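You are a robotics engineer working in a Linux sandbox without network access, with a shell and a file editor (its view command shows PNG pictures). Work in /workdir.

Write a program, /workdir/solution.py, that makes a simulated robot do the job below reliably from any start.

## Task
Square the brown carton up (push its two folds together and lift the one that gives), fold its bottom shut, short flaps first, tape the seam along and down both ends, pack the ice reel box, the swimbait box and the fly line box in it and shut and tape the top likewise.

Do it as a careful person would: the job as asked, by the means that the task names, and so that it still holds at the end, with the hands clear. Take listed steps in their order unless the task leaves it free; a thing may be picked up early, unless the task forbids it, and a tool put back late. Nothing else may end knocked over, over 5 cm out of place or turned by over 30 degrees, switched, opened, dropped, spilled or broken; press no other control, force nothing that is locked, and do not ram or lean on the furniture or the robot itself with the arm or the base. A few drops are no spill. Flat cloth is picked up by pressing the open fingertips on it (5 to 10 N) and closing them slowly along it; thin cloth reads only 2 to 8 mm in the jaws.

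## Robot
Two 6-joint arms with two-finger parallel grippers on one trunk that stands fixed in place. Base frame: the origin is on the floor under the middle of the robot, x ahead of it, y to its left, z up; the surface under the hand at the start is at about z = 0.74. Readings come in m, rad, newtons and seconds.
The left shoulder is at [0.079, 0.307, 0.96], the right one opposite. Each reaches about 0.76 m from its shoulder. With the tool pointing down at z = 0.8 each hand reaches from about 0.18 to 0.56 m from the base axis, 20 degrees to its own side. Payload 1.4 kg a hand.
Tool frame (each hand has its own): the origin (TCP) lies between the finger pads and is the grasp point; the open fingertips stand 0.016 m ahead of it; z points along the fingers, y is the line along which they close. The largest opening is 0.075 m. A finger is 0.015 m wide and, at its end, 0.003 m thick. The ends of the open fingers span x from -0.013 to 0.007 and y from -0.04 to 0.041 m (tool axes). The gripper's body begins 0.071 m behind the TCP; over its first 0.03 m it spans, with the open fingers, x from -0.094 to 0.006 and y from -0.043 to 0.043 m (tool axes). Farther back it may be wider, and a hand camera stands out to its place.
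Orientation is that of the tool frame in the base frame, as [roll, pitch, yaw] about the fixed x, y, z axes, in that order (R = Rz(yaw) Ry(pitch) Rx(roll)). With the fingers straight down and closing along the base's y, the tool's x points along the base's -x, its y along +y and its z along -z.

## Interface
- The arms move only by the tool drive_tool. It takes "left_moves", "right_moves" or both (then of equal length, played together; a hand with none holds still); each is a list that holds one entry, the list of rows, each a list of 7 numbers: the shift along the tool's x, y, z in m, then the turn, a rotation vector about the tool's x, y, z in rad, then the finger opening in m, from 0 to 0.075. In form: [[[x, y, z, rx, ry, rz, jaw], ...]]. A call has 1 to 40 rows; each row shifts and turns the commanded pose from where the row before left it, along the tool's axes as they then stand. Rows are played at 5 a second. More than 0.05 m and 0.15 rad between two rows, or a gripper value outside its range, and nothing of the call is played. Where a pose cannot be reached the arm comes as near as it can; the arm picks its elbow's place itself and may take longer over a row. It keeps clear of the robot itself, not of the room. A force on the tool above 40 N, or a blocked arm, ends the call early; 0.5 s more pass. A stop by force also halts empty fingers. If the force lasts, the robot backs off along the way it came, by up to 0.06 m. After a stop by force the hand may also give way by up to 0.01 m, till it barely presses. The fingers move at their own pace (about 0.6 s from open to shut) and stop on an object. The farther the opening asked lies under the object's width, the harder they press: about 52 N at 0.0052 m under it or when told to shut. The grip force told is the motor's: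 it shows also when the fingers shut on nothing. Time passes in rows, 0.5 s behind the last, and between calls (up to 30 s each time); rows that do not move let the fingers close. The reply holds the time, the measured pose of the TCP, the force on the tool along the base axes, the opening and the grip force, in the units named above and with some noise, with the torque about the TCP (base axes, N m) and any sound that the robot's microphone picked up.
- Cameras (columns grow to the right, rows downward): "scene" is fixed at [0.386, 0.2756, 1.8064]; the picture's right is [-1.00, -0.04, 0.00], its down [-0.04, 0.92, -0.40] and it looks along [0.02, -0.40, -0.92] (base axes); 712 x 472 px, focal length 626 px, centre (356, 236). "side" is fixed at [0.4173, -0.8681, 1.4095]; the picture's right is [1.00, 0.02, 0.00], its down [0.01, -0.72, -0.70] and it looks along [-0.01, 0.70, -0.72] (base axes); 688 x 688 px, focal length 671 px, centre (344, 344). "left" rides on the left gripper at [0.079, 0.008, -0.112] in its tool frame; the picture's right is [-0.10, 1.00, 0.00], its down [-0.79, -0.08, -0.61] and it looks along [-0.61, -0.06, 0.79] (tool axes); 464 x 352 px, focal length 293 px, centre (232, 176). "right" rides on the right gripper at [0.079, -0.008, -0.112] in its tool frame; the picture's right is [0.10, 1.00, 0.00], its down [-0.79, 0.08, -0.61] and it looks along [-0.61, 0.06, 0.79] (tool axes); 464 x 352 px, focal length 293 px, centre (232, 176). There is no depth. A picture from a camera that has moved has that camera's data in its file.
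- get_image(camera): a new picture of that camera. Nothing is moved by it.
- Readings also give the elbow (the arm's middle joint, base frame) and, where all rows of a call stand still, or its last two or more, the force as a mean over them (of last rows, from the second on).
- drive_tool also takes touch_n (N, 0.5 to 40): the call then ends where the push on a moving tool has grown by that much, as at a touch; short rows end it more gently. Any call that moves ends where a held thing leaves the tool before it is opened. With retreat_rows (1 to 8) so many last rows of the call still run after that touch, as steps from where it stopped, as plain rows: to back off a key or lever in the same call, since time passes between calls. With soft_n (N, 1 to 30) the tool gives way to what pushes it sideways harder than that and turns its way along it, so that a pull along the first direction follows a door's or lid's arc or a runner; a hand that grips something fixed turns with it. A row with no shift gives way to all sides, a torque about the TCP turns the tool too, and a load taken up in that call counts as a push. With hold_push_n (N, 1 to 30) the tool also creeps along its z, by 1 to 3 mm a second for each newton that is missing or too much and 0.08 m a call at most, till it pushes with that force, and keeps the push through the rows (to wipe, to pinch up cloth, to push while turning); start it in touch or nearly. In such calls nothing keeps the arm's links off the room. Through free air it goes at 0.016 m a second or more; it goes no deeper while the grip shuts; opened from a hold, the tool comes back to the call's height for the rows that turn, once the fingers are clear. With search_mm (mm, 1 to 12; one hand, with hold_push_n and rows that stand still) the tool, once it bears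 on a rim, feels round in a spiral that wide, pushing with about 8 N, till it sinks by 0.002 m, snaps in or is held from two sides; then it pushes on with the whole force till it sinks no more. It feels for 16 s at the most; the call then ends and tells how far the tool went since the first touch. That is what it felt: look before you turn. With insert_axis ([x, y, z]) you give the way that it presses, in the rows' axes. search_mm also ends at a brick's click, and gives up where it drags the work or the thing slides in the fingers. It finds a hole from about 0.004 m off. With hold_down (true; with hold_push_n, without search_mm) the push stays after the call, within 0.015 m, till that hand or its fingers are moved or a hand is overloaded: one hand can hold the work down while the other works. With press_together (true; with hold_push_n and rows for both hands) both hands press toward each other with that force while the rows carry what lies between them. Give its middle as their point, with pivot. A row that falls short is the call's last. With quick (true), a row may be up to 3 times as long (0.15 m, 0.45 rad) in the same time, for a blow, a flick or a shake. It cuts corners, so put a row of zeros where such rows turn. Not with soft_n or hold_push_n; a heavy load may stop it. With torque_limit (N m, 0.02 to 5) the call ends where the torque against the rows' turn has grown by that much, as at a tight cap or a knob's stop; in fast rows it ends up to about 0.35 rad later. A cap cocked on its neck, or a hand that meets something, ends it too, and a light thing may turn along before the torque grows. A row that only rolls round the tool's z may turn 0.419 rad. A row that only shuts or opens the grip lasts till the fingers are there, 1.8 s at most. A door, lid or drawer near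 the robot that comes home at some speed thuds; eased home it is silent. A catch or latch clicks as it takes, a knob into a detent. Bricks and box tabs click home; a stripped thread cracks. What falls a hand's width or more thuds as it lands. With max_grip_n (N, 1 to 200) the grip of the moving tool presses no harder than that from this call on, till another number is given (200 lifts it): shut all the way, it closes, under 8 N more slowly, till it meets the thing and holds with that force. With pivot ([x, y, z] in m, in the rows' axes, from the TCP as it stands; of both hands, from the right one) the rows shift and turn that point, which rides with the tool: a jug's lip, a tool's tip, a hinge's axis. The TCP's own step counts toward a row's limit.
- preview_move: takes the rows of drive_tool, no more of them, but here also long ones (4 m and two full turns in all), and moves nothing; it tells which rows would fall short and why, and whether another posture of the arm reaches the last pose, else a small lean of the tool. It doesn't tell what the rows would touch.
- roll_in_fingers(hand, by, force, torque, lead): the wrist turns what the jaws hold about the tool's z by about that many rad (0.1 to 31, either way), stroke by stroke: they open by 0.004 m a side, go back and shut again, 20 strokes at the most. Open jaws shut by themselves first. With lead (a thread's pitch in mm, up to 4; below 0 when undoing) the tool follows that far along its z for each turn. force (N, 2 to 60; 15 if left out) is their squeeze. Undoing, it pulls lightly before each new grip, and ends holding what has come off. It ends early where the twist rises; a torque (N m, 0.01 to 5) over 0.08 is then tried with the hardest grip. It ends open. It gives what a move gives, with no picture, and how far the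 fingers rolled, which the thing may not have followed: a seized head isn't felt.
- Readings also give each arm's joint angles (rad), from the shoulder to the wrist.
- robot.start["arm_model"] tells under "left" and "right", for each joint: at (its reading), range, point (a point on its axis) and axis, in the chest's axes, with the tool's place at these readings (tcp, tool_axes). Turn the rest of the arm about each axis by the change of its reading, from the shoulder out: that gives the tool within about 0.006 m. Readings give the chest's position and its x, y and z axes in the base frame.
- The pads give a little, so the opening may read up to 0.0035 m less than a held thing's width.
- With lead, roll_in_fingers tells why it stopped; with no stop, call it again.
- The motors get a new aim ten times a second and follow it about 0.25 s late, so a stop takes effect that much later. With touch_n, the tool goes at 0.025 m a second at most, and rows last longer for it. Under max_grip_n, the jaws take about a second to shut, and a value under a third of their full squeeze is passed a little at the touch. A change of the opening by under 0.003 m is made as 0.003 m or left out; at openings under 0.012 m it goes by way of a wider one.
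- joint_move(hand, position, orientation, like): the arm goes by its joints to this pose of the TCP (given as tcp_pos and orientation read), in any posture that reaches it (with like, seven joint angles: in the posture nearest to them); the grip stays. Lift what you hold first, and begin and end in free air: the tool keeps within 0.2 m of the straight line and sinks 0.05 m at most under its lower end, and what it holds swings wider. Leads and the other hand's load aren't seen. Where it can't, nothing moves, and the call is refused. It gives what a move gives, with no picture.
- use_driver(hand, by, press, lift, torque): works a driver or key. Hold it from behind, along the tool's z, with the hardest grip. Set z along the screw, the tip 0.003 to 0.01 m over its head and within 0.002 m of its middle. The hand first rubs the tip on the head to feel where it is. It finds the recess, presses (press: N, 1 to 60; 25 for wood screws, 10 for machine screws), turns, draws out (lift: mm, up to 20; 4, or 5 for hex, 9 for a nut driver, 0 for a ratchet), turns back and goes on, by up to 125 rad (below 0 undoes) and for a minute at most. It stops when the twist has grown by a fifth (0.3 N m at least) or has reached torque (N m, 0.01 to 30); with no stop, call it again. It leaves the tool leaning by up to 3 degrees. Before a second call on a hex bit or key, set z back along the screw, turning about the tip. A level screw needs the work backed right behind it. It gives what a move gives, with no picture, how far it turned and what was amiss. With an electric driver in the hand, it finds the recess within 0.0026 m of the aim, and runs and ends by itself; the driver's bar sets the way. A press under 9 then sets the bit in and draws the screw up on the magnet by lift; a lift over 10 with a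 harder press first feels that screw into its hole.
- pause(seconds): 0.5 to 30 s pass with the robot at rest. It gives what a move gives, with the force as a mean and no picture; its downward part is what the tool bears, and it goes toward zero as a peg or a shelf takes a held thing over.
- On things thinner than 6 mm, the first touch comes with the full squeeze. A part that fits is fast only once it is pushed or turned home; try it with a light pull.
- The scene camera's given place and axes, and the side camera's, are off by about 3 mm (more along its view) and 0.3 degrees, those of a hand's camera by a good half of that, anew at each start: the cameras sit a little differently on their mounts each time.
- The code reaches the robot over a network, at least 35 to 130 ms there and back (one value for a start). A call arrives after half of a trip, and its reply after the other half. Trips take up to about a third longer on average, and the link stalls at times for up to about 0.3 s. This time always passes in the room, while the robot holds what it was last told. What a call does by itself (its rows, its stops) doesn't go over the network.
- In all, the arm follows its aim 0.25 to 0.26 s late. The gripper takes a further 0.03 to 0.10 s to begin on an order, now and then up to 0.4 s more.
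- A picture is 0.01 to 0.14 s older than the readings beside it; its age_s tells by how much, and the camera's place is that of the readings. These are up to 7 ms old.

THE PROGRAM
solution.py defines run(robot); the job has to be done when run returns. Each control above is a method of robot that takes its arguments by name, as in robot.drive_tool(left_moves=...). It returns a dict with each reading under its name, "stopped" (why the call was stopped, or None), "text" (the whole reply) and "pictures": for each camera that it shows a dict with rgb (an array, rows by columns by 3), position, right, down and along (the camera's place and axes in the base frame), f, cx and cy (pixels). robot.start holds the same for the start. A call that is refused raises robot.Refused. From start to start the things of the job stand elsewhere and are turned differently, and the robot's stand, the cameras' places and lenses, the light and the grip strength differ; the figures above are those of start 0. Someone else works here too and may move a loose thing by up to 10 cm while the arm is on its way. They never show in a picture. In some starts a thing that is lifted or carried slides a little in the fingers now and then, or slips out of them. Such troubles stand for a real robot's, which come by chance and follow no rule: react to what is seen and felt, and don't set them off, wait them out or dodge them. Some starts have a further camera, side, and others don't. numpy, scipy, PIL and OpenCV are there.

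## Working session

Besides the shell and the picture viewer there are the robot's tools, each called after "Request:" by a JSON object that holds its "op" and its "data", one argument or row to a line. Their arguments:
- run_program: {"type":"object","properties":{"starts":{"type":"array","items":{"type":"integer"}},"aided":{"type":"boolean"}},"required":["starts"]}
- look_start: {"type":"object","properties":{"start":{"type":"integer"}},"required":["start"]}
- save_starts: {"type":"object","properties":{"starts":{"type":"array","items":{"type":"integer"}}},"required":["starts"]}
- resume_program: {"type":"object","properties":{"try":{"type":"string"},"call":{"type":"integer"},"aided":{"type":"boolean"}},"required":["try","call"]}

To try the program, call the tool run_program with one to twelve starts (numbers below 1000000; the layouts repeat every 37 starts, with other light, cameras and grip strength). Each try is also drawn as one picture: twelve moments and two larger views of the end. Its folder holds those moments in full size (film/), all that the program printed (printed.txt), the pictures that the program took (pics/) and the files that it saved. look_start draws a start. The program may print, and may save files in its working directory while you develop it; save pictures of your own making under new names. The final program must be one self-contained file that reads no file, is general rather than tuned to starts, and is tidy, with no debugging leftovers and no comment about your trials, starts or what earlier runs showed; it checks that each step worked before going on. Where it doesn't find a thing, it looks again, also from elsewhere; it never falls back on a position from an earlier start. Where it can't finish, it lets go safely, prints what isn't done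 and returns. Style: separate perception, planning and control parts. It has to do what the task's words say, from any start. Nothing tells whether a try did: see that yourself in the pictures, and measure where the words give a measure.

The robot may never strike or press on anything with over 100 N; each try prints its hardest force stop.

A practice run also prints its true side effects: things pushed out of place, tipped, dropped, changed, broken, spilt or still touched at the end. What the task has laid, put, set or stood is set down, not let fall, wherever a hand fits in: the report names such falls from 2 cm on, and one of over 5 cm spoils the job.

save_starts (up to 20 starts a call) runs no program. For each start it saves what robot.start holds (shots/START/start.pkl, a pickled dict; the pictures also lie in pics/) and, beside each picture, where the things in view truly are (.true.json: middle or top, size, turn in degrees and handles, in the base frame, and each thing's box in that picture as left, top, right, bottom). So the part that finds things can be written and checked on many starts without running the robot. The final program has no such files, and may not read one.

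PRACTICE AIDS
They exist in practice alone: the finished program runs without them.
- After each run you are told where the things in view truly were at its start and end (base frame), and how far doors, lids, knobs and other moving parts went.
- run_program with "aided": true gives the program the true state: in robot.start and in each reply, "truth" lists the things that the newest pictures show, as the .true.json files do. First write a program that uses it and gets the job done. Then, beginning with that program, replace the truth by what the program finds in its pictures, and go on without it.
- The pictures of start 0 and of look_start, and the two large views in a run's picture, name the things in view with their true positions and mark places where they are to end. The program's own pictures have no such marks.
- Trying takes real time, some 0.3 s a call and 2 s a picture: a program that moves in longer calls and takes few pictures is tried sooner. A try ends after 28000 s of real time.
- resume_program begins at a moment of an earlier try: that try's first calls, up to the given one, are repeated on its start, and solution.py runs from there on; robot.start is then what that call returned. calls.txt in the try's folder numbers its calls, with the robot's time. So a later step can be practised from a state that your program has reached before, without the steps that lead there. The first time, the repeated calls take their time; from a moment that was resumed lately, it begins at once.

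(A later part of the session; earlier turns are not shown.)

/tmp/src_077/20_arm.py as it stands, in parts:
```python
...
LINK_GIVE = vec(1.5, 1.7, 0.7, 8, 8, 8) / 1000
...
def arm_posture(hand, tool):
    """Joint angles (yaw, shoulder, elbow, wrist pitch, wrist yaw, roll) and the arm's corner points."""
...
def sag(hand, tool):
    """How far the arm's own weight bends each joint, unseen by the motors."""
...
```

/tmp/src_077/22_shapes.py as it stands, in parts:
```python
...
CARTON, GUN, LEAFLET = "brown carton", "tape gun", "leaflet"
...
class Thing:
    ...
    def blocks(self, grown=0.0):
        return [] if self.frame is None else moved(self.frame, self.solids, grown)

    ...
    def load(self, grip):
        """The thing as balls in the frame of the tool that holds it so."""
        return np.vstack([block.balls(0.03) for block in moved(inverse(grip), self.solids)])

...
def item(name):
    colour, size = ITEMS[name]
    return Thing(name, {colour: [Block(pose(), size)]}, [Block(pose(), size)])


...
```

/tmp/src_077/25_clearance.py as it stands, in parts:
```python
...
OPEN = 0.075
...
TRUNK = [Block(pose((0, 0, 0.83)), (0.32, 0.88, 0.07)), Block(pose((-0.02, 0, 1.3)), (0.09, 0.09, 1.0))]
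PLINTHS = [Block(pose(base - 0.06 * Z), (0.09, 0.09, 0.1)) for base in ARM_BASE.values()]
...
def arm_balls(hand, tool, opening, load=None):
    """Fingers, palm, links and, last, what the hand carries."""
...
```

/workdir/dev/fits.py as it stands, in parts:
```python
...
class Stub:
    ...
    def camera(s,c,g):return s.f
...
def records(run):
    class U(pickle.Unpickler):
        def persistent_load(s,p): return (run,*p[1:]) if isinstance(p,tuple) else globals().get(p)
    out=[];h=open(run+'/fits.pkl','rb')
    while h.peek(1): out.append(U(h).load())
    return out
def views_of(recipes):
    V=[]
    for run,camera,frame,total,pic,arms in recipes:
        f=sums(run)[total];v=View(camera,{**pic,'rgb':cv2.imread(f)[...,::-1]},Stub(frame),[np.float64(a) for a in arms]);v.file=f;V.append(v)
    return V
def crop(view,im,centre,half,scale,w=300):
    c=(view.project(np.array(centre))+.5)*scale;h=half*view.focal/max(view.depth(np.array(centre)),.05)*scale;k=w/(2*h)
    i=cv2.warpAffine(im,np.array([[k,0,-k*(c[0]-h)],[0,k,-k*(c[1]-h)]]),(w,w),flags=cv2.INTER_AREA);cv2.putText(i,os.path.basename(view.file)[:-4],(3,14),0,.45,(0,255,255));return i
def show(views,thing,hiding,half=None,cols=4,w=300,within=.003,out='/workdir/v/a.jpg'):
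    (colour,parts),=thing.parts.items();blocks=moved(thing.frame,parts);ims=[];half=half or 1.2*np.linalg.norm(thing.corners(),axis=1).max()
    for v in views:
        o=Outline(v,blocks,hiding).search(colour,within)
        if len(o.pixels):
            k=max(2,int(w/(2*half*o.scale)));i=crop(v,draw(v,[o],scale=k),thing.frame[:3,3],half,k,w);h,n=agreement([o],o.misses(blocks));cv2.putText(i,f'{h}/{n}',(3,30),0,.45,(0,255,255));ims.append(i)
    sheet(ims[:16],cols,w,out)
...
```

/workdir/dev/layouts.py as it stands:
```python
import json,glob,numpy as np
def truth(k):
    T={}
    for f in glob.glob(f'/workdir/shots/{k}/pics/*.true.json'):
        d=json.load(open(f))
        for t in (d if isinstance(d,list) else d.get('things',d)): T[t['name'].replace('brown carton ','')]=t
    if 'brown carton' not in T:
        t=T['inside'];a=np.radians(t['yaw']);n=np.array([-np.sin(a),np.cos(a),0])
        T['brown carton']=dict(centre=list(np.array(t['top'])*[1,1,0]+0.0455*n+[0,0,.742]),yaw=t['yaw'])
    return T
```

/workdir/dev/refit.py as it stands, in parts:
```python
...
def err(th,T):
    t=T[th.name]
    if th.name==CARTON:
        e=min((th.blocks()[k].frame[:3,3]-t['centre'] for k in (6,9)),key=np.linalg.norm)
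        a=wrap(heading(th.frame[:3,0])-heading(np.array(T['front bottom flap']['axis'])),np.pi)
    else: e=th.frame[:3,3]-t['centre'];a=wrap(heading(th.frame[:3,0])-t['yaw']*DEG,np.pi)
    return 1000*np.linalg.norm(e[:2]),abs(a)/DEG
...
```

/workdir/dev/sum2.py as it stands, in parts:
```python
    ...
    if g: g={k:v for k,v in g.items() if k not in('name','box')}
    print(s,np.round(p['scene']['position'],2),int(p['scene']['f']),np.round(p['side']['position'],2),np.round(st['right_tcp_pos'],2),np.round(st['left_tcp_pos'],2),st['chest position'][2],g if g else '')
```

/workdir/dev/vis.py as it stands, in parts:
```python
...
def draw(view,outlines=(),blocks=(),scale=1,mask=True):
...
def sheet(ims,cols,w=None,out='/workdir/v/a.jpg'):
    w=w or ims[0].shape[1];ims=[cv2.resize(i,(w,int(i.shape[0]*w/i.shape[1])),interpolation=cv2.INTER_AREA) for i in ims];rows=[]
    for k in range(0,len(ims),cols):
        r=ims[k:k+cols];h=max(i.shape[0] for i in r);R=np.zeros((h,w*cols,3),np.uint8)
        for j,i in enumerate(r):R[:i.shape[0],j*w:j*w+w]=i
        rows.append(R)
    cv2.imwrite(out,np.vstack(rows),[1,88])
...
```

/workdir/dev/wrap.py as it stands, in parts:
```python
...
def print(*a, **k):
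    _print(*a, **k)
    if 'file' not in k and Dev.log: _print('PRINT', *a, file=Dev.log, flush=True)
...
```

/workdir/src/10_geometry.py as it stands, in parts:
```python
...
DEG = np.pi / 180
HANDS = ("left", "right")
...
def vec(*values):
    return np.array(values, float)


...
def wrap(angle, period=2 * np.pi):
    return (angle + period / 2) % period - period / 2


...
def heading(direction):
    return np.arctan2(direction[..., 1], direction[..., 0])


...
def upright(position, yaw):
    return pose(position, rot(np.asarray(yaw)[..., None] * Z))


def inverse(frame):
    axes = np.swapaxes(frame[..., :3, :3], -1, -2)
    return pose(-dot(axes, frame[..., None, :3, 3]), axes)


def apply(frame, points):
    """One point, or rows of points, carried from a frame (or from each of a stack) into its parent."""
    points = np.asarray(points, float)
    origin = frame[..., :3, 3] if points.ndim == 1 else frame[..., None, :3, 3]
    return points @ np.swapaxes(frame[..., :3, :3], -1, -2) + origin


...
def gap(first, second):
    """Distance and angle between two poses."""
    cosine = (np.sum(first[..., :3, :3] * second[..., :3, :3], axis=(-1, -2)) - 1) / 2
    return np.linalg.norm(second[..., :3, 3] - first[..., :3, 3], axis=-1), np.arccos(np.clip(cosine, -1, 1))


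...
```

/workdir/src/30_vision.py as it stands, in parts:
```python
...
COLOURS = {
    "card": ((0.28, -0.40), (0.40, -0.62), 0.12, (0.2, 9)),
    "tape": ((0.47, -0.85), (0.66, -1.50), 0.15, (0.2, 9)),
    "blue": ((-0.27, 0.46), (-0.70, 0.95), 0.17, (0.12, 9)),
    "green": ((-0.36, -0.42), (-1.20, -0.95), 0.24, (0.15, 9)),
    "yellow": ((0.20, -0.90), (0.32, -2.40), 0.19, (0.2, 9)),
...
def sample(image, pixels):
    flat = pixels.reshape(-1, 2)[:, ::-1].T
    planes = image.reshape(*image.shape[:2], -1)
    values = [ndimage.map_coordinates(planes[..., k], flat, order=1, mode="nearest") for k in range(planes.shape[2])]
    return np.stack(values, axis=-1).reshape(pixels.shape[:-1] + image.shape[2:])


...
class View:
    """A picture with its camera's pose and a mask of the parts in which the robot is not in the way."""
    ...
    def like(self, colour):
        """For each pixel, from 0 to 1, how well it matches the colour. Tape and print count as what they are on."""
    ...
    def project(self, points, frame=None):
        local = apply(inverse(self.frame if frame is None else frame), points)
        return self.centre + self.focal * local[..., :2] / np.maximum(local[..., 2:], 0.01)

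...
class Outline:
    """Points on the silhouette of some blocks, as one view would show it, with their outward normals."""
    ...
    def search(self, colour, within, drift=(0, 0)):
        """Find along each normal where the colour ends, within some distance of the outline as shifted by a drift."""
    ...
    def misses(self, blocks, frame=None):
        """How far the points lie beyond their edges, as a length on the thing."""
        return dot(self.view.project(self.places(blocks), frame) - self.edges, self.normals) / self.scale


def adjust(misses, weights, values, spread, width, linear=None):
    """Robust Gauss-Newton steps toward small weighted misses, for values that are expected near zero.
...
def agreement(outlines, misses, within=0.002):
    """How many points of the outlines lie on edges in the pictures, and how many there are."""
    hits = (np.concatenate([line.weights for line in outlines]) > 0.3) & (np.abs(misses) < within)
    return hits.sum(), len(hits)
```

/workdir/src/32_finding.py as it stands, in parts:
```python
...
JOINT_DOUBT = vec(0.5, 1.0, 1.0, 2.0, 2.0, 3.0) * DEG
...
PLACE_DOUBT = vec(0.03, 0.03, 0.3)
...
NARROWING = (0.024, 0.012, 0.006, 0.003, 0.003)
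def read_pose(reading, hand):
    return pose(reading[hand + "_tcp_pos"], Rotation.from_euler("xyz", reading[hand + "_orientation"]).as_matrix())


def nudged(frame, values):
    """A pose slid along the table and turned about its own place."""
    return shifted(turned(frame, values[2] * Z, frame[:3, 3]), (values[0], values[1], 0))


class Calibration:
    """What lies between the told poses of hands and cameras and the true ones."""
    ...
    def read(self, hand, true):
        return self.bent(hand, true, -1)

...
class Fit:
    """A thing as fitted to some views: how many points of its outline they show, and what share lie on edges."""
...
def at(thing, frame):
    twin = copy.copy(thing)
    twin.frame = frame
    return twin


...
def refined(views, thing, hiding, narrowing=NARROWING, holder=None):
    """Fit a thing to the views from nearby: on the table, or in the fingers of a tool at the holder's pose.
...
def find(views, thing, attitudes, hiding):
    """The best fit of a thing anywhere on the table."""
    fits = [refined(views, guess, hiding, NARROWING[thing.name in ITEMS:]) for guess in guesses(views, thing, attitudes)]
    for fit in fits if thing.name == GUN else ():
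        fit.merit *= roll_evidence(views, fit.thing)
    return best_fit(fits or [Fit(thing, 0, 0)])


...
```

```bash
cd /workdir && cat > /tmp/t.py <<'E'
import sys
sys.argv=['x']
exec(open('/workdir/dev/fits.py').read().split("if __name__")[0])
R=records('runs/077_start2')
r=[r for r in R if r[0]==61 and 'fly' in r[4].name][0]
f=refined(views_of(r[3]),r[4],*r[5]);print('fly',f.share)
r=[r for r in R if r[0]==47 and 'ice' in r[4].name][0]
V=views_of(r[3]); t=r[2]['ice reel box']
th=at(item('ice reel box'),upright(vec(*t['centre']),t['yaw']*DEG))
r2=[r for r in records('runs/077_start0') if r[0]==413 and 'ice' in r[4].name][0]
t=r2[2]['ice reel box'];th2=at(item('ice reel box'),upright(vec(*t['centre']),t['yaw']*DEG))
P=[(v,th) for v in V]+[(v,th2) for v in views_of(r2[3])]
ims=[crop(v,np.uint8(v.rgb[...,::-1]).copy(),th.frame[:3,3],.075,1,200) for v,th in P]
ims+=[crop(v,np.uint8(255*np.dstack([v.like('blue'),v.like('blue'),np.maximum(v.like('blue'),1-v.free)])),th.frame[:3,3],.075,1,200) for v,th in P]
sheet(ims,6,200,'/workdir/v/a.jpg')
for v,th in P:
    for name,p in (('top',(0.03,0.022,.02)),('top2',(-0.035,-0.022,.02))):
        q=v.project(apply(th.frame,vec(*p)));print(v.camera,name,sample(v.chroma,q[None]).round(2),sample(v.light,q[None]).round(2),end=' | ')
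    print()
E
python3 /tmp/t.py
```

```text
fly 0.5041322314049587
scene top [[-0.06  0.2 ]] [0.62] | scene top2 [[0.01 0.07]] [1.04] | 
side top [[0.02 0.14]] [0.71] | side top2 [[-0.08  0.3 ]] [0.85] | 
left top [[-0.2   0.27]] [0.52] | left top2 [[-0.01  0.01]] [1.34] | 
scene top [[ 0.   -0.13]] [1.85] | scene top2 [[-0.09  0.07]] [1.15] | 
side top [[ 0.14 -0.16]] [0.35] | side top2 [[-0.13  0.33]] [0.78] | 
left top [[-0.01  0.07]] [0.82] | left top2 [[-0.15  0.26]] [0.83] | 
```

View /workdir/v/a.jpg

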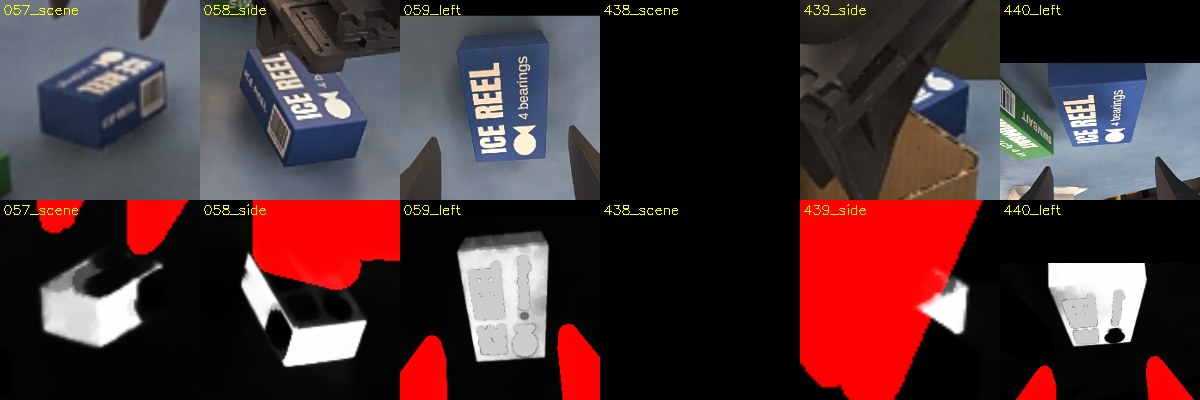

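```bash
cd /workdir && cat > /tmp/t.py <<'E'
import sys
sys.argv=['x']
exec(open('/workdir/dev/fits.py').read().split("if __name__")[0])
R=records('runs/077_start2')
r=[r for r in R if r[0]==61 and 'fly' in r[4].name][0]
V=views_of(r[3])
for v in V:
    f=refined([v],r[4],*r[5]);print(v.camera,f.hits,f.shown,(f.thing.frame[:3,3]-r[2]['fly line box']['centre']).round(4))
data=[]
for k in range(0,37,2):
    S=pickle.load(open(f'shots/{k}/start.pkl','rb'));cal=Calibration(S);T=truth(k)
    arms=[arm_balls(h,read_pose(S,h),OPEN) for h in HANDS]
    t=T['ice reel box'];data.append(([View(c,p,cal,arms) for c,p in S['pictures'].items() if c not in HANDS],at(item('ice reel box'),upright(vec(*t['centre']),t['yaw']*DEG))))
for run in ('runs/077_start0','runs/077_start2','runs/077_start3','runs/077_start1'):
    for r in records(run):
        if r[1]=='refined' and 'ice' in r[4].name and len(r[5])<2 and len(r[3])>2: data.append((views_of(r[3]),r[4]))
for col in (COLOURS['blue'],((-0.2,0.38),(-0.70,0.95),0.16,(0.12,9)),((-0.15,0.34),(-0.70,0.95),0.15,(0.12,9)),((-0.15,0.30),(-0.70,0.95),0.14,(0.12,9)),((-0.17,0.30),(-0.70,0.95),0.16,(0.12,9)),((-0.12,0.27),(-0.70,0.95),0.12,(0.12,9))):
    COLOURS['blue']=col;o=[];bad=0
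    for V,th in data:
        for v in V:v.likeness={}
        f=refined(V,th,TRUNK)
        if f.shown>=25:
            o.append((f.share,abs(wrap(heading(f.thing.frame[:3,0])-heading(th.frame[:3,0]),np.pi))/DEG))
            if len(V)<3: bad+=gap(find(V,th,[np.eye(3)],TRUNK).thing.frame,th.frame)[0]>.02
    o=np.array(o);print(col[:3],len(o),np.percentile(o[:,0],[0,10,50]).round(2),o[:,1].mean().round(2),'lost',bad)
E
python3 /tmp/t.py
```

```text
scene 17 22 [0.006 0.004 0.001]
side 34 39 [0.001 0.    0.001]
left 35 59 [-0.013 -0.003  0.001]
((-0.27, 0.46), (-0.7, 0.95), 0.17) 27 [0.39 0.47 0.61] 0.92 lost 1
((-0.2, 0.38), (-0.7, 0.95), 0.16) 27 [0.4  0.56 0.74] 0.89 lost 0
((-0.15, 0.34), (-0.7, 0.95), 0.15) 27 [0.49 0.62 0.78] 0.85 lost 0
((-0.15, 0.3), (-0.7, 0.95), 0.14) 27 [0.51 0.59 0.78] 0.86 lost 0
((-0.17, 0.3), (-0.7, 0.95), 0.16) 27 [0.51 0.59 0.78] 0.86 lost 0
((-0.12, 0.27), (-0.7, 0.95), 0.12) 27 [0.51 0.62 0.79] 0.91 lost 0
```

```bash
cd /workdir && sed -i 's/"blue": ((-0.27, 0.46), (-0.70, 0.95), 0.17/"blue": ((-0.15, 0.34), (-0.70, 0.95), 0.15/' src/30_vision.py; grep -h CAL runs/077_start*/log.txt | cut -c1-170; cat > /tmp/t.py <<'E'
import sys
sys.argv=['x']
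exec(open('/workdir/dev/fits.py').read().split("if __name__")[0])
R=records('runs/077_start2')
r=[r for r in R if r[0]==61 and 'fly' in r[4].name][0]
V=views_of(r[3]);v=V[2];t=r[2]['fly line box']
th=at(item('fly line box'),upright(vec(*t['centre']),t['yaw']*DEG))
f=refined([v],r[4],*r[5])
o=Outline(v,f.thing.blocks()).search('yellow',.003)
sheet([draw(v,[o],th.blocks(),2)],1,700)
print(json.load(open(v.file[:-4]+'.json')).get('age_s'))
E
python3 /tmp/t.py
```

```text
[32 59s] CAL 1429 1788 [ 0.2 -0.6  0.2 -0.9 -1.6 -2.  -0.3 -1.2 -0.3 -0.4  0.6 -1.2] err[ 1.7 -2.2 -0.2] +0.2d lean-88.0 up[0. 0. 0. 0.]  w2 b 0? -0 0 0 t 0? -0 0? 0 @0.4
[32 57s] CAL 1380 1797 [-0.2 -0.4  0.1  0.5  1.1  2.3  0.4 -1.3  0.6  0.2 -1.  -2. ] err[-4.6 -1.  -0.2] +0.1d lean-88.0 up[0. 0. 0. 0.]  w2 b 0 -0 0 0 t 0? -0 0? 0 @0.39
[41 73s] CAL 1428 1841 [ 1.1  0.2 -0.  -0.4 -0.5 -1.4  0.1 -0.5 -0.6 -0.7  0.9 -0.5] err[ 3.7  2.9 -0.2] +0.4d lean-88.0 up[0. 0. 0. 0.]  w2 b 0 -0 0 0 t 0? -0? 0? 0? @0.
[32 64s] CAL 1404 1834 [-0.2 -1.2  0.9 -1.6 -0.3 -1.  -0.5 -0.3 -0.   1.4 -0.8 -1.2] err[-0.  -4.8 -0.2] +0.2d lean-88.0 up[0. 0. 0. 0.] (stale) w2? b 0? -0? 0? 0? t 0? -
[35 67s] CAL 1186 1773 [-0.5 -0.4 -0.   0.9 -0.1  7.   0.1 -0.5 -0.2  3.9 -0.7 -0.7] err[-15.8  -3.4  -0.2] -0.4d lean-88.0 up[0. 0. 0. 0.]  w2 b 0 -0 0 0 t 0 -0 0 0 @0.3
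[32 61s] CAL 1470 1788 [ 0.2 -0.7  0.4 -2.3 -0.3  0.6 -0.3 -1.2  0.  -1.5  1.8 -4.7] err[ 5.2  1.9 -0.2] +0.0d lean-88.0 up[0. 0. 0. 0.]  w2 b 0? -0 0 0 t 0? -0 0? 0 @0.4
0.11
```

View /workdir/v/a.jpg

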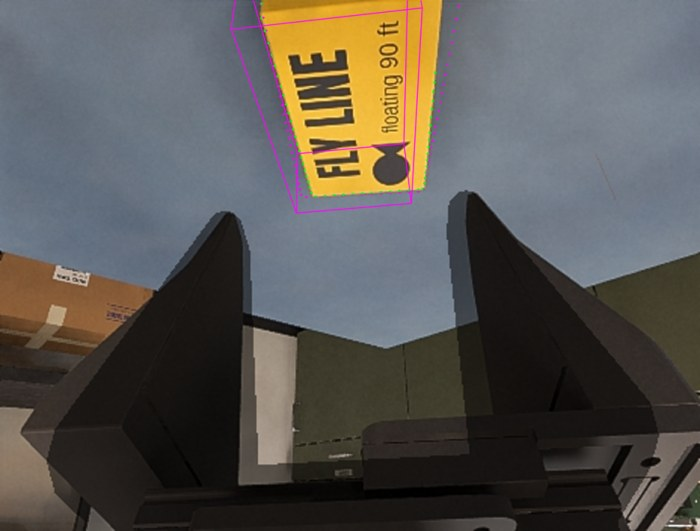

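```bash
cd /workdir && cat > /tmp/t.py <<'E'
import sys
sys.argv=['x']
exec(open('/workdir/dev/fits.py').read().split("if __name__")[0])
R=records('runs/077_start2')
for r in R:
    if r[1]=='refined' and 'fly' in r[4].name and len(r[3])==3:
        V=views_of(r[3]);v=V[2];t=r[2]['fly line box']
        th=at(item('fly line box'),upright(vec(*t['centre']),t['yaw']*DEG))
        f=refined([v],th,*r[5]);print(r[0],f.hits,f.shown,(f.thing.frame[:3,3]-t['centre']).round(4),v.given[:3,3],v.frame[:3,3],v.frame[:3,2], 'tcp by mask',r[3][2][5][0][[0,15],:3].mean(0))
E
python3 /tmp/t.py; for s in 2 4; do sed -n '1,/===== 1/p' runs/077_start$s/log.txt | sed -E 's/ +/ /g' | cut -c1-130 | grep -v -e find -e FOUND| head -24; done; python3 -c "
import sys;sys.path[:0]=['dev']
from layouts import truth
for k in (2,4):print(truth(k)['brown carton']['centre'],truth(k)['brown carton']['yaw'])"; grep CAL runs/077_start4/log.txt | cut -c150-
```

```text
61 36 59 [-0.012 -0.002  0.   ] [0.468 0.027 0.899] [0.474 0.033 0.889] [ 0.651  0.605 -0.459] tcp by mask [0.569 0.122 0.813]
71 49 69 [0.001 0.005 0.   ] [0.583 0.114 0.988] [0.585 0.124 0.974] [-0.178 -0.147 -0.973] tcp by mask [0.562 0.106 0.825]
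83 55 69 [0.001 0.004 0.   ] [0.583 0.112 0.991] [0.585 0.122 0.977] [-0.17  -0.149 -0.974] tcp by mask [0.563 0.104 0.828]
94 39 69 [0.    0.005 0.   ] [0.586 0.116 0.989] [0.588 0.126 0.975] [-0.175 -0.143 -0.974] tcp by mask [0.566 0.109 0.826]
[1 1s] pause (0.5,) w2 b 0 -0 0 0 t 0 -0 0 0 @0.327,-0.194,0.742 y-59 t0
[2 4s] survey:2246>travel | l[0.265 0.444 0.963] e[-2. 3. 3.] 0.4d F[1. 0. 1.] g75 
[3 5s] survey:2246>travel | l[0.267 0.441 0.96 ] e[ 1. -1. -0.] 0.5d F[0. 0. 1.] g75 
[4 7s] survey:2246>travel | r[ 0.264 -0.443 1.117] e[-3. -2. -3.] 0.6d F[ 1. -0. 0.] g75 
[5 8s] survey:2246>travel | r[ 0.268 -0.441 1.122] e[ 2. -0. 2.] 0.4d F[-0. -0. 0.] g75 
[8 13s] look_over:2238>travel | r[ 0.3 -0.482 0.993] e[4. 4. 4.] 0.6d F[ 0. -0. 0.] g75 
[9 14s] look_over:2238>travel | r[ 0.296 -0.486 0.988] e[ 1. -1. -2.] 0.5d F[-1. 0. -1.] g75 
[11 18s] look_over:2238>travel | l[0.294 0.302 0.936] e[ 1. -2. -1.] 0.5d F[0. 0. 1.] g75 
[13 22s] survey:2255>travel | r[ 0.266 -0.443 1.118] e[ 0. -2. -2.] 0.7d F[ 0. -1. -1.] g75 
[14 24s] survey:2258>travel | l[0.272 0.012 0.806] e[-1. -3. -3.] 0.5d F[-1. 0. 1.] g75 
[15 25s] survey:2258>travel | l[0.273 0.015 0.808] e[-0. 0. -1.] 0.4d F[ 0. -0. -1.] g75 
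[17 28s] survey:2258>travel | l[ 0.399 -0.059 0.908] e[ 2. -2. 2.] 0.9d F[-2. 1. -0.] g75 
[19 33s] survey:2258>travel | l[0.273 0.073 0.866] e[ 1. 1. -0.] 0.6d F[ 2. -1. -0.] g75 
[21 35s] survey:2258>travel | l[ 0.265 -0.077 0.899] e[-0. 4. -2.] 0.7d F[ 2. -2. -1.] g75 
[22 36s] survey:2258>travel | l[ 0.266 -0.082 0.901] e[ 1. -1. 1.] 0.3d F[-0. -0. 1.] g75 
[24 39s] survey:2258>travel | l[ 0.206 -0.018 0.933] e[ 1. -6. 3.] 0.9d F[ 0. -0. -0.] g75 
[25 40s] survey:2258>travel | l[ 0.205 -0.012 0.931] e[-0. -0. 1.] 0.3d F[1. 0. 0.] g75 
[27 44s] survey:2255>travel | l[0.267 0.444 0.963] e[0. 3. 3.] 0.8d F[-0. -0. -1.] g75 
[28 45s] survey:2255>travel | l[0.267 0.441 0.961] e[ 1. -1. 1.] 0.3d F[-0. -1. 0.] g75 
[29 48s] survey:2258>travel | r[ 0.299 -0.434 0.884] e[-0. -3. 2.] 0.6d F[0. 0. 0.] g75 
[31 52s] survey:2258>travel | r[ 0.277 -0.05 0.891] e[-3. -1. -4.] 0.8d F[-0. -0. -1.] g75 
[32 53s] survey:2258>travel | r[ 0.28 -0.048 0.895] e[0. 1. 1.] 0.4d F[ 1. 0. -0.] g75 
[34 56s] survey:2258>travel | r[ 0.259 -0.177 0.955] e[-1. -1. 1.] 0.9d F[1. 1. 0.] g75 
[36 60s] survey:2258>travel | r[ 0.334 -0.056 0.939] e[-0. -1. 2.] 0.8d F[-1. -1. -0.] g75 
[1 1s] pause (0.5,) w2 b 0 -0 0 0 t 0 -0 0 0 @0.342,-0.228,0.742 y-72 t0
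[2 4s] survey:2246>travel | l[0.264 0.439 0.962] e[-2. -2. 2.] 0.4d F[1. 1. 1.] g75 
[3 6s] survey:2246>travel | r[ 0.304 -0.35 1.119] e[-1. -0. -1.] 0.6d F[1. 0. 0.] g75 
[6 11s] look_over:2238>travel | r[ 0.297 -0.482 0.989] e[ 2. 4. -0.] 0.2d F[-0. 0. 0.] g75 
[7 12s] look_over:2238>travel | r[ 0.294 -0.486 0.989] e[-1. -1. -1.] 0.2d F[-0. 0. 0.] g75 
[9 17s] look_over:2238>travel | l[0.293 0.304 0.938] e[ 0. -0. -0.] 0.4d F[-1. 0. -1.] g75 
[11 20s] survey:2255>travel | r[ 0.304 -0.354 1.122] e[-1. -4. 2.] 0.6d F[1. 0. 0.] g75 
[12 20s] survey:2255>travel | r[ 0.303 -0.35 1.119] e[-2. -0. -1.] 0.3d F[ 1. -0. 1.] g75 
[13 24s] survey:2258>travel | l[ 0.349 -0.081 0.854] e[-2. -0. 0.] 0.1d F[-1. 2. 0.] g75 
[15 27s] survey:2258>travel | l[ 0.395 -0.049 0.849] e[-0. 1. -2.] 0.7d F[ 1. -1. -0.] g75 
[17 30s] survey:2258>travel | l[ 0.264 -0.069 0.819] e[ 2. -1. -0.] 0.7d F[-1. 1. 1.] g75 
[19 34s] survey:2258>travel | l[ 0.322 -0.158 0.902] e[ 1. -1. -2.] 0.5d F[-1. -0. -0.] g75 
[21 36s] survey:2258>travel | l[ 0.241 -0.066 0.926] e[-0. 1. -1.] 0.7d F[ 1. -0. -0.] g75 
[23 40s] survey:2255>travel | l[0.269 0.442 0.958] e[ 2. 1. -2.] 0.4d F[ 1. 0. -1.] g75 
[24 42s] survey:2258>travel | r[ 0.242 -0.411 0.953] e[-0. 2. -2.] 0.6d F[-1. -1. 1.] g75 
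[26 46s] survey:2258>travel | r[ 0.303 -0.14 0.839] e[ 0. 2. -0.] 0.5d F[-1. -0. 0.] g75 
[28 52s] survey:2258>travel | r[ 0.349 -0.035 0.951] e[-1. 2. -1.] 0.7d F[-1. -2. 0.] g75 
[30 57s] survey:2258>travel | r[ 0.294 -0.236 0.965] e[ 0. 1. -2.] 0.3d F[ 0. 0. -0.] g75 
[32 62s] survey:2258>travel | r[ 0.299 -0.285 1.047] e[-1. 1. -5.] 0.2d F[ 1. -1. 1.] g75 
[33 63s] survey:2258>travel | r[ 0.301 -0.285 1.051] e[ 1. 0. -0.] 0.3d F[ 0. 1. -0.] g75 
[35 67s] survey:2260>travel | r[ 0.307 -0.348 1.122] e[2. 1. 2.] 0.7d F[-1. 1. -1.] g75 
[35 67s] CAL 1186 1773 [-0.5 -0.4 -0. 0.9 -0.1 7. 0.1 -0.5 -0.2 3.9 -0.7 -0.7] err[-15.8 -3.4 -0.2] -0.4d lean-88.0 up[0. 0. 0. 0.
[36 78s] pause (0.5,) w2 b 0 -0 0 0 t 0 -0 0 0 @0.342,-0.228,0.742 y-72 t0
[36 78s] ===== 1 making room real=88
[0.327, -0.194, 0.742] -59.0
[0.342, -0.228, 0.742] -72.0
0 0 0 t 0 -0 0 0 @0.342,-0.228,0.742 y-72 t0
```

```bash
cd /workdir && cat > dev/cal.py <<'E'
"""offline calibration of a run's survey"""
import sys
A=sys.argv[1:];sys.argv=['x']
exec(open('/workdir/dev/fits.py').read().split("if __name__")[0])
def survey_of(run):
    k=int(run.split('start')[1])
    r=[r for r in records(run) if r[1]=='find'][0];V=views_of(r[3]);T=r[2]
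    class U(pickle.Unpickler):
        def persistent_load(s,p): return None if p=='robot' else globals().get(p) or type(p,(),{})
    job=U(open(run+'/state_1.pkl','rb')).load()[0]
    cal=job.rig.calibration;carton=job.scene.carton
    return V,T,cal,carton
def cerr(th,T):
    e=min((th.blocks()[k].frame[:3,3]-T[CARTON]['centre'] for k in (6,9)),key=np.linalg.norm);return (1000*e).round(1)
if __name__=='__main__':
  for run in A:
    V,T,cal,carton=survey_of(run)
    print(run,cerr(carton,T),(cal.values[12:].reshape(-1,6)/([.001]*3+[DEG]*3)).round(1).tolist(),cal.cameras)
    o=[]
    for v in V:
        l=Outline(v,carton.blocks(),TRUNK+PLINTHS).search('card',.003)
        if len(l.pixels):o.append(v.camera[:2]+'%d/%d'%agreement([l],l.misses(carton.blocks())))
    print(' '.join(o))
    show(V,carton,TRUNK+PLINTHS,cols=5,w=250,within=.008)
E
python3 dev/cal.py runs/077_start{2,4}
```

```text
Traceback (most recent call last):
  File "/workdir/dev/cal.py", line 17, in <module>
    V,T,cal,carton=survey_of(run)
                   ~~~~~~~~~^^^^^
  File "/workdir/dev/cal.py", line 11, in survey_of
    cal=job.rig.calibration;carton=job.scene.carton
                                   ^^^^^^^^^^^^^^^^
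AttributeError: 'Scene' object has no attribute 'carton'
```

View /workdir/v/a.jpg

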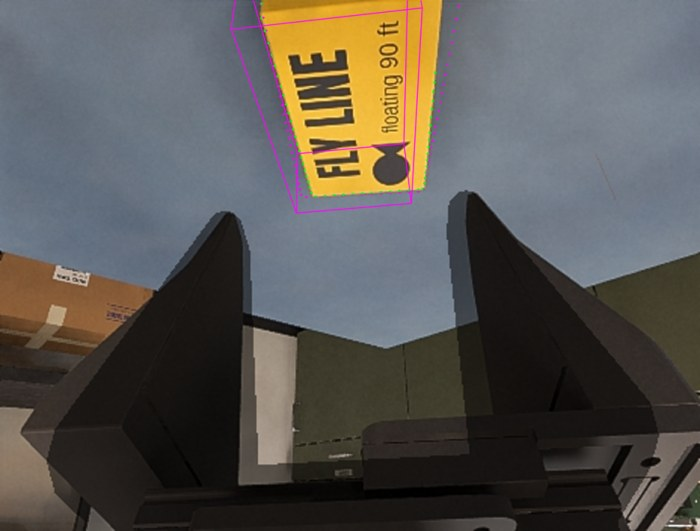

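```bash
cd /workdir && sed -i "s/carton=job.scene.carton/carton=job.scene.things[CARTON]/" dev/cal.py && python3 dev/cal.py runs/077_start{2,4}
```

```text
runs/077_start2 [ 3.7  2.9 -0.2] [[1.4, -0.4, -1.1, 0.1, 0.2, -0.1], [0.5, -0.2, -2.2, -0.0, 0.0, 0.0], [0.9, 0.9, 0.9, -0.1, 0.1, 0.0], [-0.6, 1.2, -0.3, -0.1, -0.1, 0.0]] ['scene', 'right', 'left', 'side']
sc142/170 si142/178 ri43/103 le33/67 le36/102 le118/156 le39/95 le103/116 le83/108 ri153/174 ri127/154 ri104/114 ri110/126 ri102/146
runs/077_start4 [-15.8  -3.4  -0.2] [[-0.2, 0.1, 1.4, -0.1, -0.0, -0.0], [0.3, -0.1, 0.6, 0.0, 0.1, 0.0], [-0.5, -0.4, 0.4, -0.0, -0.0, 0.0], [-0.9, 0.9, -0.5, -0.2, -0.3, 0.1]] ['scene', 'right', 'left', 'side']
sc46/145 si89/140 ri41/130 le16/62 le70/123 le69/96 le49/114 le80/193 le47/92 ri119/137 ri110/121 ri98/126 ri100/138 ri122/158
```

View /workdir/v/a.jpg

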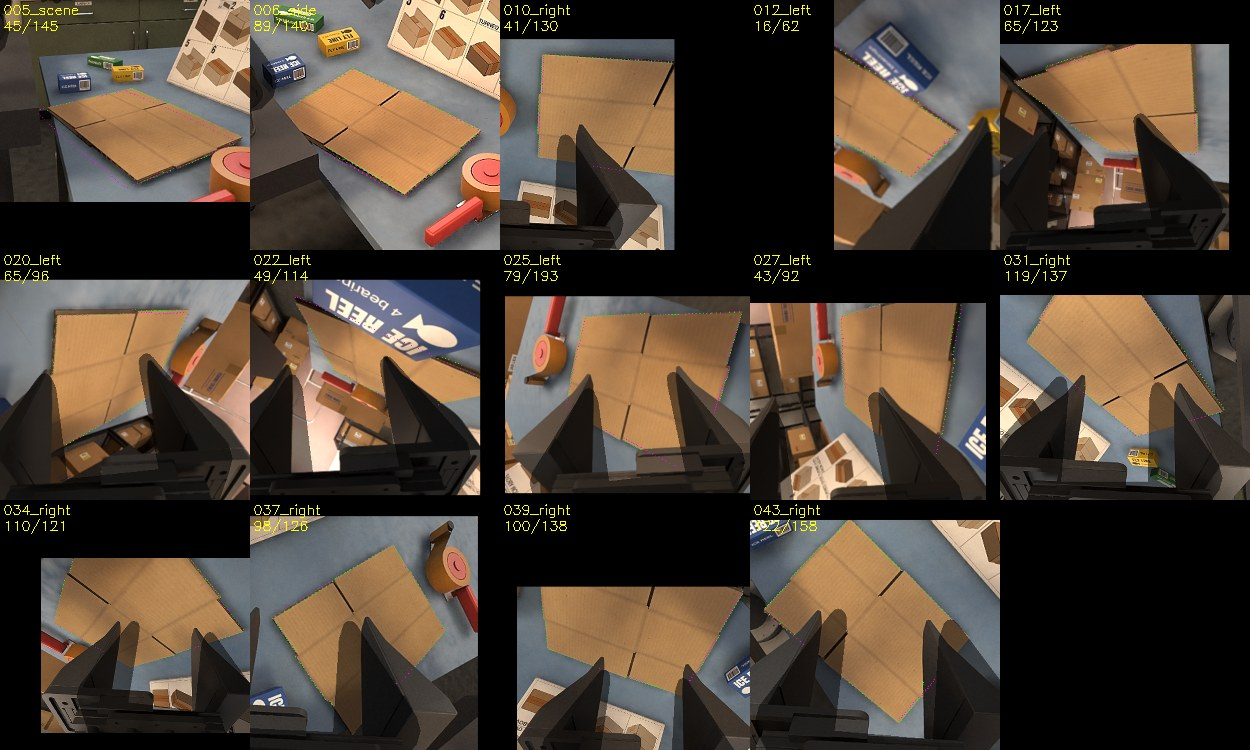

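```bash
cd /workdir && cat > /tmp/t.py <<'E'
import sys
B=sys.argv[1:]
exec(open('/workdir/dev/cal.py').read().split("if __name__=='__main__':\n  for")[0])
def fit(self, views, carton, hiding, sched, place, drift, fixedw=1):
    start=carton.frame; n=len(self.values)
    spread=np.concatenate([self.doubt,place,np.repeat([drift*(v.camera in HANDS)+1e-5 for v in views],2)]); values=np.zeros(len(spread))
    def misses(trial):
        self.values, carton.frame = trial[:n], nudged(start, trial[n:n+3])
        blocks = carton.blocks()
        for view in views: view.frame = self.camera(view.camera, view.given)
        return np.concatenate([line.misses(blocks) for line in lines])
    for within in sched:
        lines = [Outline(view, carton.blocks(), hiding).search("card", within,d) for view,d in zip(views,values[n+3:].reshape(-1,2))]
        weights = 0.05 * np.concatenate([line.weights*(1 if line.view.camera in HANDS else fixedw) for line in lines])
        D=block_diag(*[l.normals for l in lines])
        values = adjust(misses, weights, values, spread, within / 3,D)
        m=misses(values)
    return Fit(carton, *agreement(lines, m)),agreement(lines,m+D@values[n+3:])[0]
for run in B:
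    V,T,cal,carton=survey_of(run)
    cal.values*=0
    for v in V:v.frame=cal.camera(v.camera,v.given)
    rough=refined([v for v in V if v.camera not in HANDS],carton,TRUNK,(.03,)+NARROWING).thing
    print(run,'rough',cerr(rough,T))
    for name,a in dict(old=((.036,.024)+NARROWING,PLACE_DOUBT,0),tight=((.036,.024)+NARROWING,vec(.004,.004,.015),0),long=((.036,.036,.024,.024,.016,.012,.008,.006,.004,.003),vec(.004,.004,.015),0),drift=((.036,.036,.024,.024,.016,.012,.008,.006,.004,.003),vec(.004,.004,.015),.002)).items():
        cal.values=cal.values*0
        for v in V:v.frame=cal.camera(v.camera,v.given)
        f,h=fit(cal,V,at(rough,rough.frame),TRUNK+PLINTHS,*a)
        print('  ',name,f.hits,h,f.shown,cerr(f.thing,T)[:2],(cal.values[:12]/DEG).round(1))
E
(python3 /tmp/t.py runs/077_start{4,0,3} > /tmp/a.txt &  python3 /tmp/t.py runs/077_start{2,1,5} > /tmp/b.txt; wait); cat /tmp/a.txt /tmp/b.txt
```

```text
runs/077_start4 rough [ 4.3  2.8 -0.2]
   old 1050 1050 1783 [-15.7  -3.1] [-0.5 -0.4  0.   0.9 -0.1  7.1  0.1 -0.5 -0.2  4.  -0.7 -0.6]
   tight 854 854 1786 [1.4 2.9] [ 0.5  0.4 -0.7  0.8  0.1  7.6  0.4 -0.2 -0.   1.6  0.4 -0.1]
   long 923 923 1781 [-1.5  2.6] [ 0.3  0.3 -0.3  0.4  0.1  7.1 -0.1 -1.7 -0.9  4.7  0.4 -1.6]
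   drift 920 997 1761 [-1.5  2.5] [ 0.2  0.1 -0.4  0.6  0.5  7.2 -0.1 -1.5 -1.   4.7  0.3 -1.4]
runs/077_start0 rough [ 1.1  5.3 -0.2]
   old 1322 1322 1763 [ 1.9 -2.5] [ 0.2 -0.6  0.2 -1.  -1.5 -2.  -0.3 -1.2 -0.4 -0.3  0.6 -1.1]
   tight 1296 1296 1754 [0.9 0.2] [ 0.3 -0.8  0.2 -0.5 -1.7 -2.2  0.  -1.1 -0.3 -0.4  0.7 -1.2]
   long 1300 1300 1765 [0.9 0.1] [ 0.2 -0.8  0.3 -0.6 -1.6 -2.2 -0.  -1.1 -0.3 -0.4  0.7 -1.2]
   drift 1290 1381 1756 [1.8 0.6] [ 0.3 -0.8  0.2 -0.5 -1.6 -2.1  0.  -1.2 -0.2 -0.5  0.9 -1. ]
runs/077_start3 rough [-0.3  1.9 -0.2]
   old 1281 1281 1834 [-0.7 -5. ] [-0.2 -1.3  0.9 -1.6 -0.3 -1.1 -0.6 -0.5  0.2  1.4 -0.7 -1.3]
   tight 1268 1268 1838 [-0.  -3.5] [-0.1 -1.3  0.9 -1.6 -0.3 -1.  -0.4 -0.4  0.   1.3 -0.8 -1.2]
   long 1272 1272 1844 [-0.2 -3.2] [-0.1 -1.4  1.  -1.5 -0.4 -1.  -0.4 -0.4  0.   1.3 -0.8 -1.2]
   drift 1210 1407 1858 [-0.8 -3.1] [-0.2 -1.4  0.8 -1.2 -0.3 -1.  -0.7 -0.8 -0.1  1.7 -0.2 -1.4]
runs/077_start2 rough [-0.7  4.3 -0.2]
   old 1315 1315 1800 [3.7 2.9] [ 1.1  0.2  0.  -0.4 -0.5 -1.5  0.1 -0.5 -0.6 -0.7  0.9 -0.5]
   tight 1317 1317 1801 [3.4 3. ] [ 1.   0.1  0.1 -0.5 -0.5 -1.5  0.1 -0.4 -0.5 -0.8  0.9 -0.5]
   long 1328 1328 1810 [3.4 3.1] [ 1.   0.1  0.1 -0.5 -0.5 -1.5  0.2 -0.4 -0.5 -0.8  0.9 -0.4]
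   drift 1339 1390 1808 [2.7 2.7] [ 0.9  0.   0.  -0.4 -0.4 -1.6  0.2 -0.3 -0.5 -0.7  0.9 -0.5]
runs/077_start1 rough [-2.   4.6 -0.2]
   old 1313 1313 1793 [-4.8 -1. ] [-0.2 -0.4  0.1  0.6  1.1  2.3  0.4 -1.4  0.6  0.2 -1.  -2. ]
   tight 1306 1306 1802 [-4.4  0. ] [-0.2 -0.5  0.2  0.6  1.1  2.3  0.5 -1.3  0.6  0.1 -1.  -2. ]
   long 1300 1300 1787 [-4.4 -0.1] [-0.2 -0.5  0.2  0.6  1.1  2.3  0.5 -1.3  0.6  0.1 -1.  -2. ]
   drift 1300 1370 1795 [-3.7  0.3] [-0.1 -0.3  0.   0.6  1.1  2.3  0.6 -1.1  0.6 -0.1 -1.  -1.9]
runs/077_start5 rough [ 0.1 -1.5 -0.2]
   old 1261 1261 1721 [5.2 1.8] [ 0.2 -0.7  0.4 -2.3 -0.3  0.6 -0.3 -1.2  0.  -1.5  1.8 -4.6]
   tight 1291 1291 1728 [4.3 0.9] [ 0.  -0.7  0.4 -2.3 -0.3  0.6 -0.3 -1.4  0.3 -1.6  1.7 -4.6]
   long 1282 1282 1724 [4.3 0.8] [ 0.  -0.7  0.4 -2.3 -0.3  0.6 -0.3 -1.4  0.3 -1.6  1.7 -4.6]
   drift 1283 1349 1713 [4.7 0.9] [-0.  -0.6  0.2 -2.1 -0.2  0.8 -0.3 -1.4  0.2 -1.5  1.7 -4.5]
```

```bash
cd /workdir && cat > /tmp/t.py <<'E'
import sys
B=sys.argv[1:]
exec(open('/workdir/dev/cal.py').read().split("if __name__=='__main__':\n  for")[0])
for run in B:
    V,T,cal,carton=survey_of(run)
    S=pickle.load(open(f'shots/{run[-1]}/start.pkl','rb'));print(run,S['chest position'],S['chest axes'][0])
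    e=min((carton.blocks()[k].frame[:3,3]-T[CARTON]['centre'] for k in (6,9)),key=np.linalg.norm)
    a=wrap(heading(carton.frame[:3,0])-heading(np.array(T['front bottom flap']['axis'])),np.pi)
    carton=at(carton,nudged(carton.frame,(-e[0],-e[1],-a)));blocks=carton.blocks();v0=cal.values.copy();v0[12:]=0
    for v in V:
        if v.camera not in HANDS: continue
        k=6*HANDS.index(v.camera);tool=v.given@inverse(cal.mounts[v.camera]);x=v0[k:k+6].copy()
        def misses(t):
            cal.values=v0.copy();cal.values[k:k+6]=t;v.frame=cal.camera(v.camera,v.given);return l.misses(blocks)
        l=Outline(v,blocks,TRUNK)
        for w in (.04,.04,.03,.02,.012,.008,.005,.003,.003):
            misses(x);l=Outline(v,blocks,TRUNK).search('card',w);x=adjust(misses,.3*l.weights,x,2*JOINT_DOUBT,w/3)
        print(v.camera[0],'%3d/%3d'%agreement([l],misses(x)),(x/DEG).round(1),'q',(arm_posture(v.camera,tool)[0]/DEG).round(),'tq',(sag(v.camera,tool)/LINK_GIVE).round(2)[3:])
E
python3 /tmp/t.py runs/077_start{4,2}
```

```text
runs/077_start4 [-0.0001, 0.0002, 0.96] [1.0, -0.0002, 0.0]
r 108/129 [ 0.   0.9  0.2  1.4  1.4 -1.1] q [-29.  -0. 103.  63.  -6. -42.] tq [ 0.32  0.05 -0.  ]
l  43/ 68 [ 0.4  1.7  0.9 -2.4 -1.   7.8] q [ 13.  -1. 116.  63. -24.  29.] tq [0.04 0.18 0.  ]
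l  75/115 [-0.6 -0.8 -2.3  2.9  2.7  8.3] q [-43.  45.  73.  47. -37.  38.] tq [ 0.33  0.26 -0.  ]
l  71/ 97 [ 1.2  0.3 -1.5  2.  -0.9  9.1] q [-45.  24. 120.  -9. -17.  84.] tq [ 0.91  0.1  -0.  ]
l  61/112 [-1.1 -1.2  0.4  1.   2.3  8.8] q [-45.  31. 119.  -7. -44.  -4.] tq [0.71 0.25 0.  ]
l 150/192 [-0.5  0.6 -1.8  1.4  1.5  7.7] q [-43.  45.  83.  23. -49. -89.] tq [ 0.56  0.3  -0.  ]
l  69/ 89 [-0.3  0.7 -1.4  1.4  1.1  8.2] q [-43.  17. 146. -53. -41. -88.] tq [ 1.13  0.1  -0.  ]
r 119/135 [ 0.4  1.6  1.3 -0.6  0.9 -0.4] q [-28. -30. 134.  58.  10. -87.] tq [ 0.41 -0.08  0.  ]
r 106/119 [-1.1  1.1 -2.6  3.4 -0.9 -2.7] q [ 39.  19. 115.  51. -24.  76.] tq [-0.12  0.18 -0.  ]
r 100/134 [-1.4 -0.3 -0.8  1.9 -1.7 -3.3] q [ 66.  33.  91.  72. -50. -90.] tq [-0.32  0.33 -0.  ]
r 123/132 [-0.2  0.7 -0.6  1.8 -1.  -1.3] q [ 24.  -0. 108.  68. -11.  -4.] tq [0.08 0.09 0.  ]
r 140/155 [-0.1  0.8  0.7  1.   0.8 -0.8] q [-29. -28. 123.  69.  33.  98.] tq [ 0.35 -0.24  0.  ]
runs/077_start2 [-0.0001, 0.0, 0.9601] [1.0, -0.0002, 0.0]
r 106/110 [-0.7 -2.1 -1.1  1.7  0.8 -0.7] q [-29.  -0. 103.  63.  -6. -43.] tq [0.32 0.05 0.  ]
l  43/ 66 [-0.  -0.2 -0.7 -1.1 -0.3 -1.7] q [ 13.  -2. 117.  62. -25.  29.] tq [ 0.05  0.19 -0.  ]
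l  67/102 [-0.1 -0.8 -0.8  1.9  0.3 -1.1] q [-33.  24. 141. -24. -53.  15.] tq [ 0.72  0.28 -0.  ]
l 130/163 [-0.1  0.1 -0.3 -0.4  0.3 -2.4] q [-45.  28.  89.  34. -18.  72.] tq [ 0.63  0.12 -0.  ]
l  71/ 94 [-0.   0.3 -1.1 -0.1 -0.1 -2. ] q [-15.  36. 120.  39. -67. -35.] tq [-0.26  0.4  -0.  ]
l  99/115 [ 0.2 -0.1  0.3 -0.6  0.3 -1.5] q [-41.  25. 126. -13. -49. -98.] tq [0.78 0.25 0.  ]
l  76/107 [ 0.   0.   1.  -1.6  0.6 -1.6] q [-65.  -4. 123.  27.   8. -35.] tq [ 0.73 -0.05  0.  ]
r 162/174 [-1.9 -1.   0.9 -1.3  1.6 -2.6] q [-32.  21. 103.  73.  18. -81.] tq [-0.37 -0.13 -0.  ]
r 127/155 [ 1.  -0.8 -0.1 -0.3  0.3  0.7] q [ 51.  14. 107.  59. -19. 103.] tq [0.02 0.14 0.  ]
r 116/116 [ 0.8 -0.2 -0.7 -0.3  0.5  0.6] q [ 43.   3. 109.  71. -18.   9.] tq [-0.06  0.14  0.  ]
r 113/127 [ 0.5 -0.6 -0.6  0.6  0.8  1.4] q [ 66.  35.  91.  77. -48. -73.] tq [-0.46  0.31 -0.  ]
r 109/146 [-0.8 -2.1  0.5 -0.4  1.  -1. ] q [-23. -17. 117.  72.  33.  80.] tq [ 0.18 -0.24 -0.  ]
```

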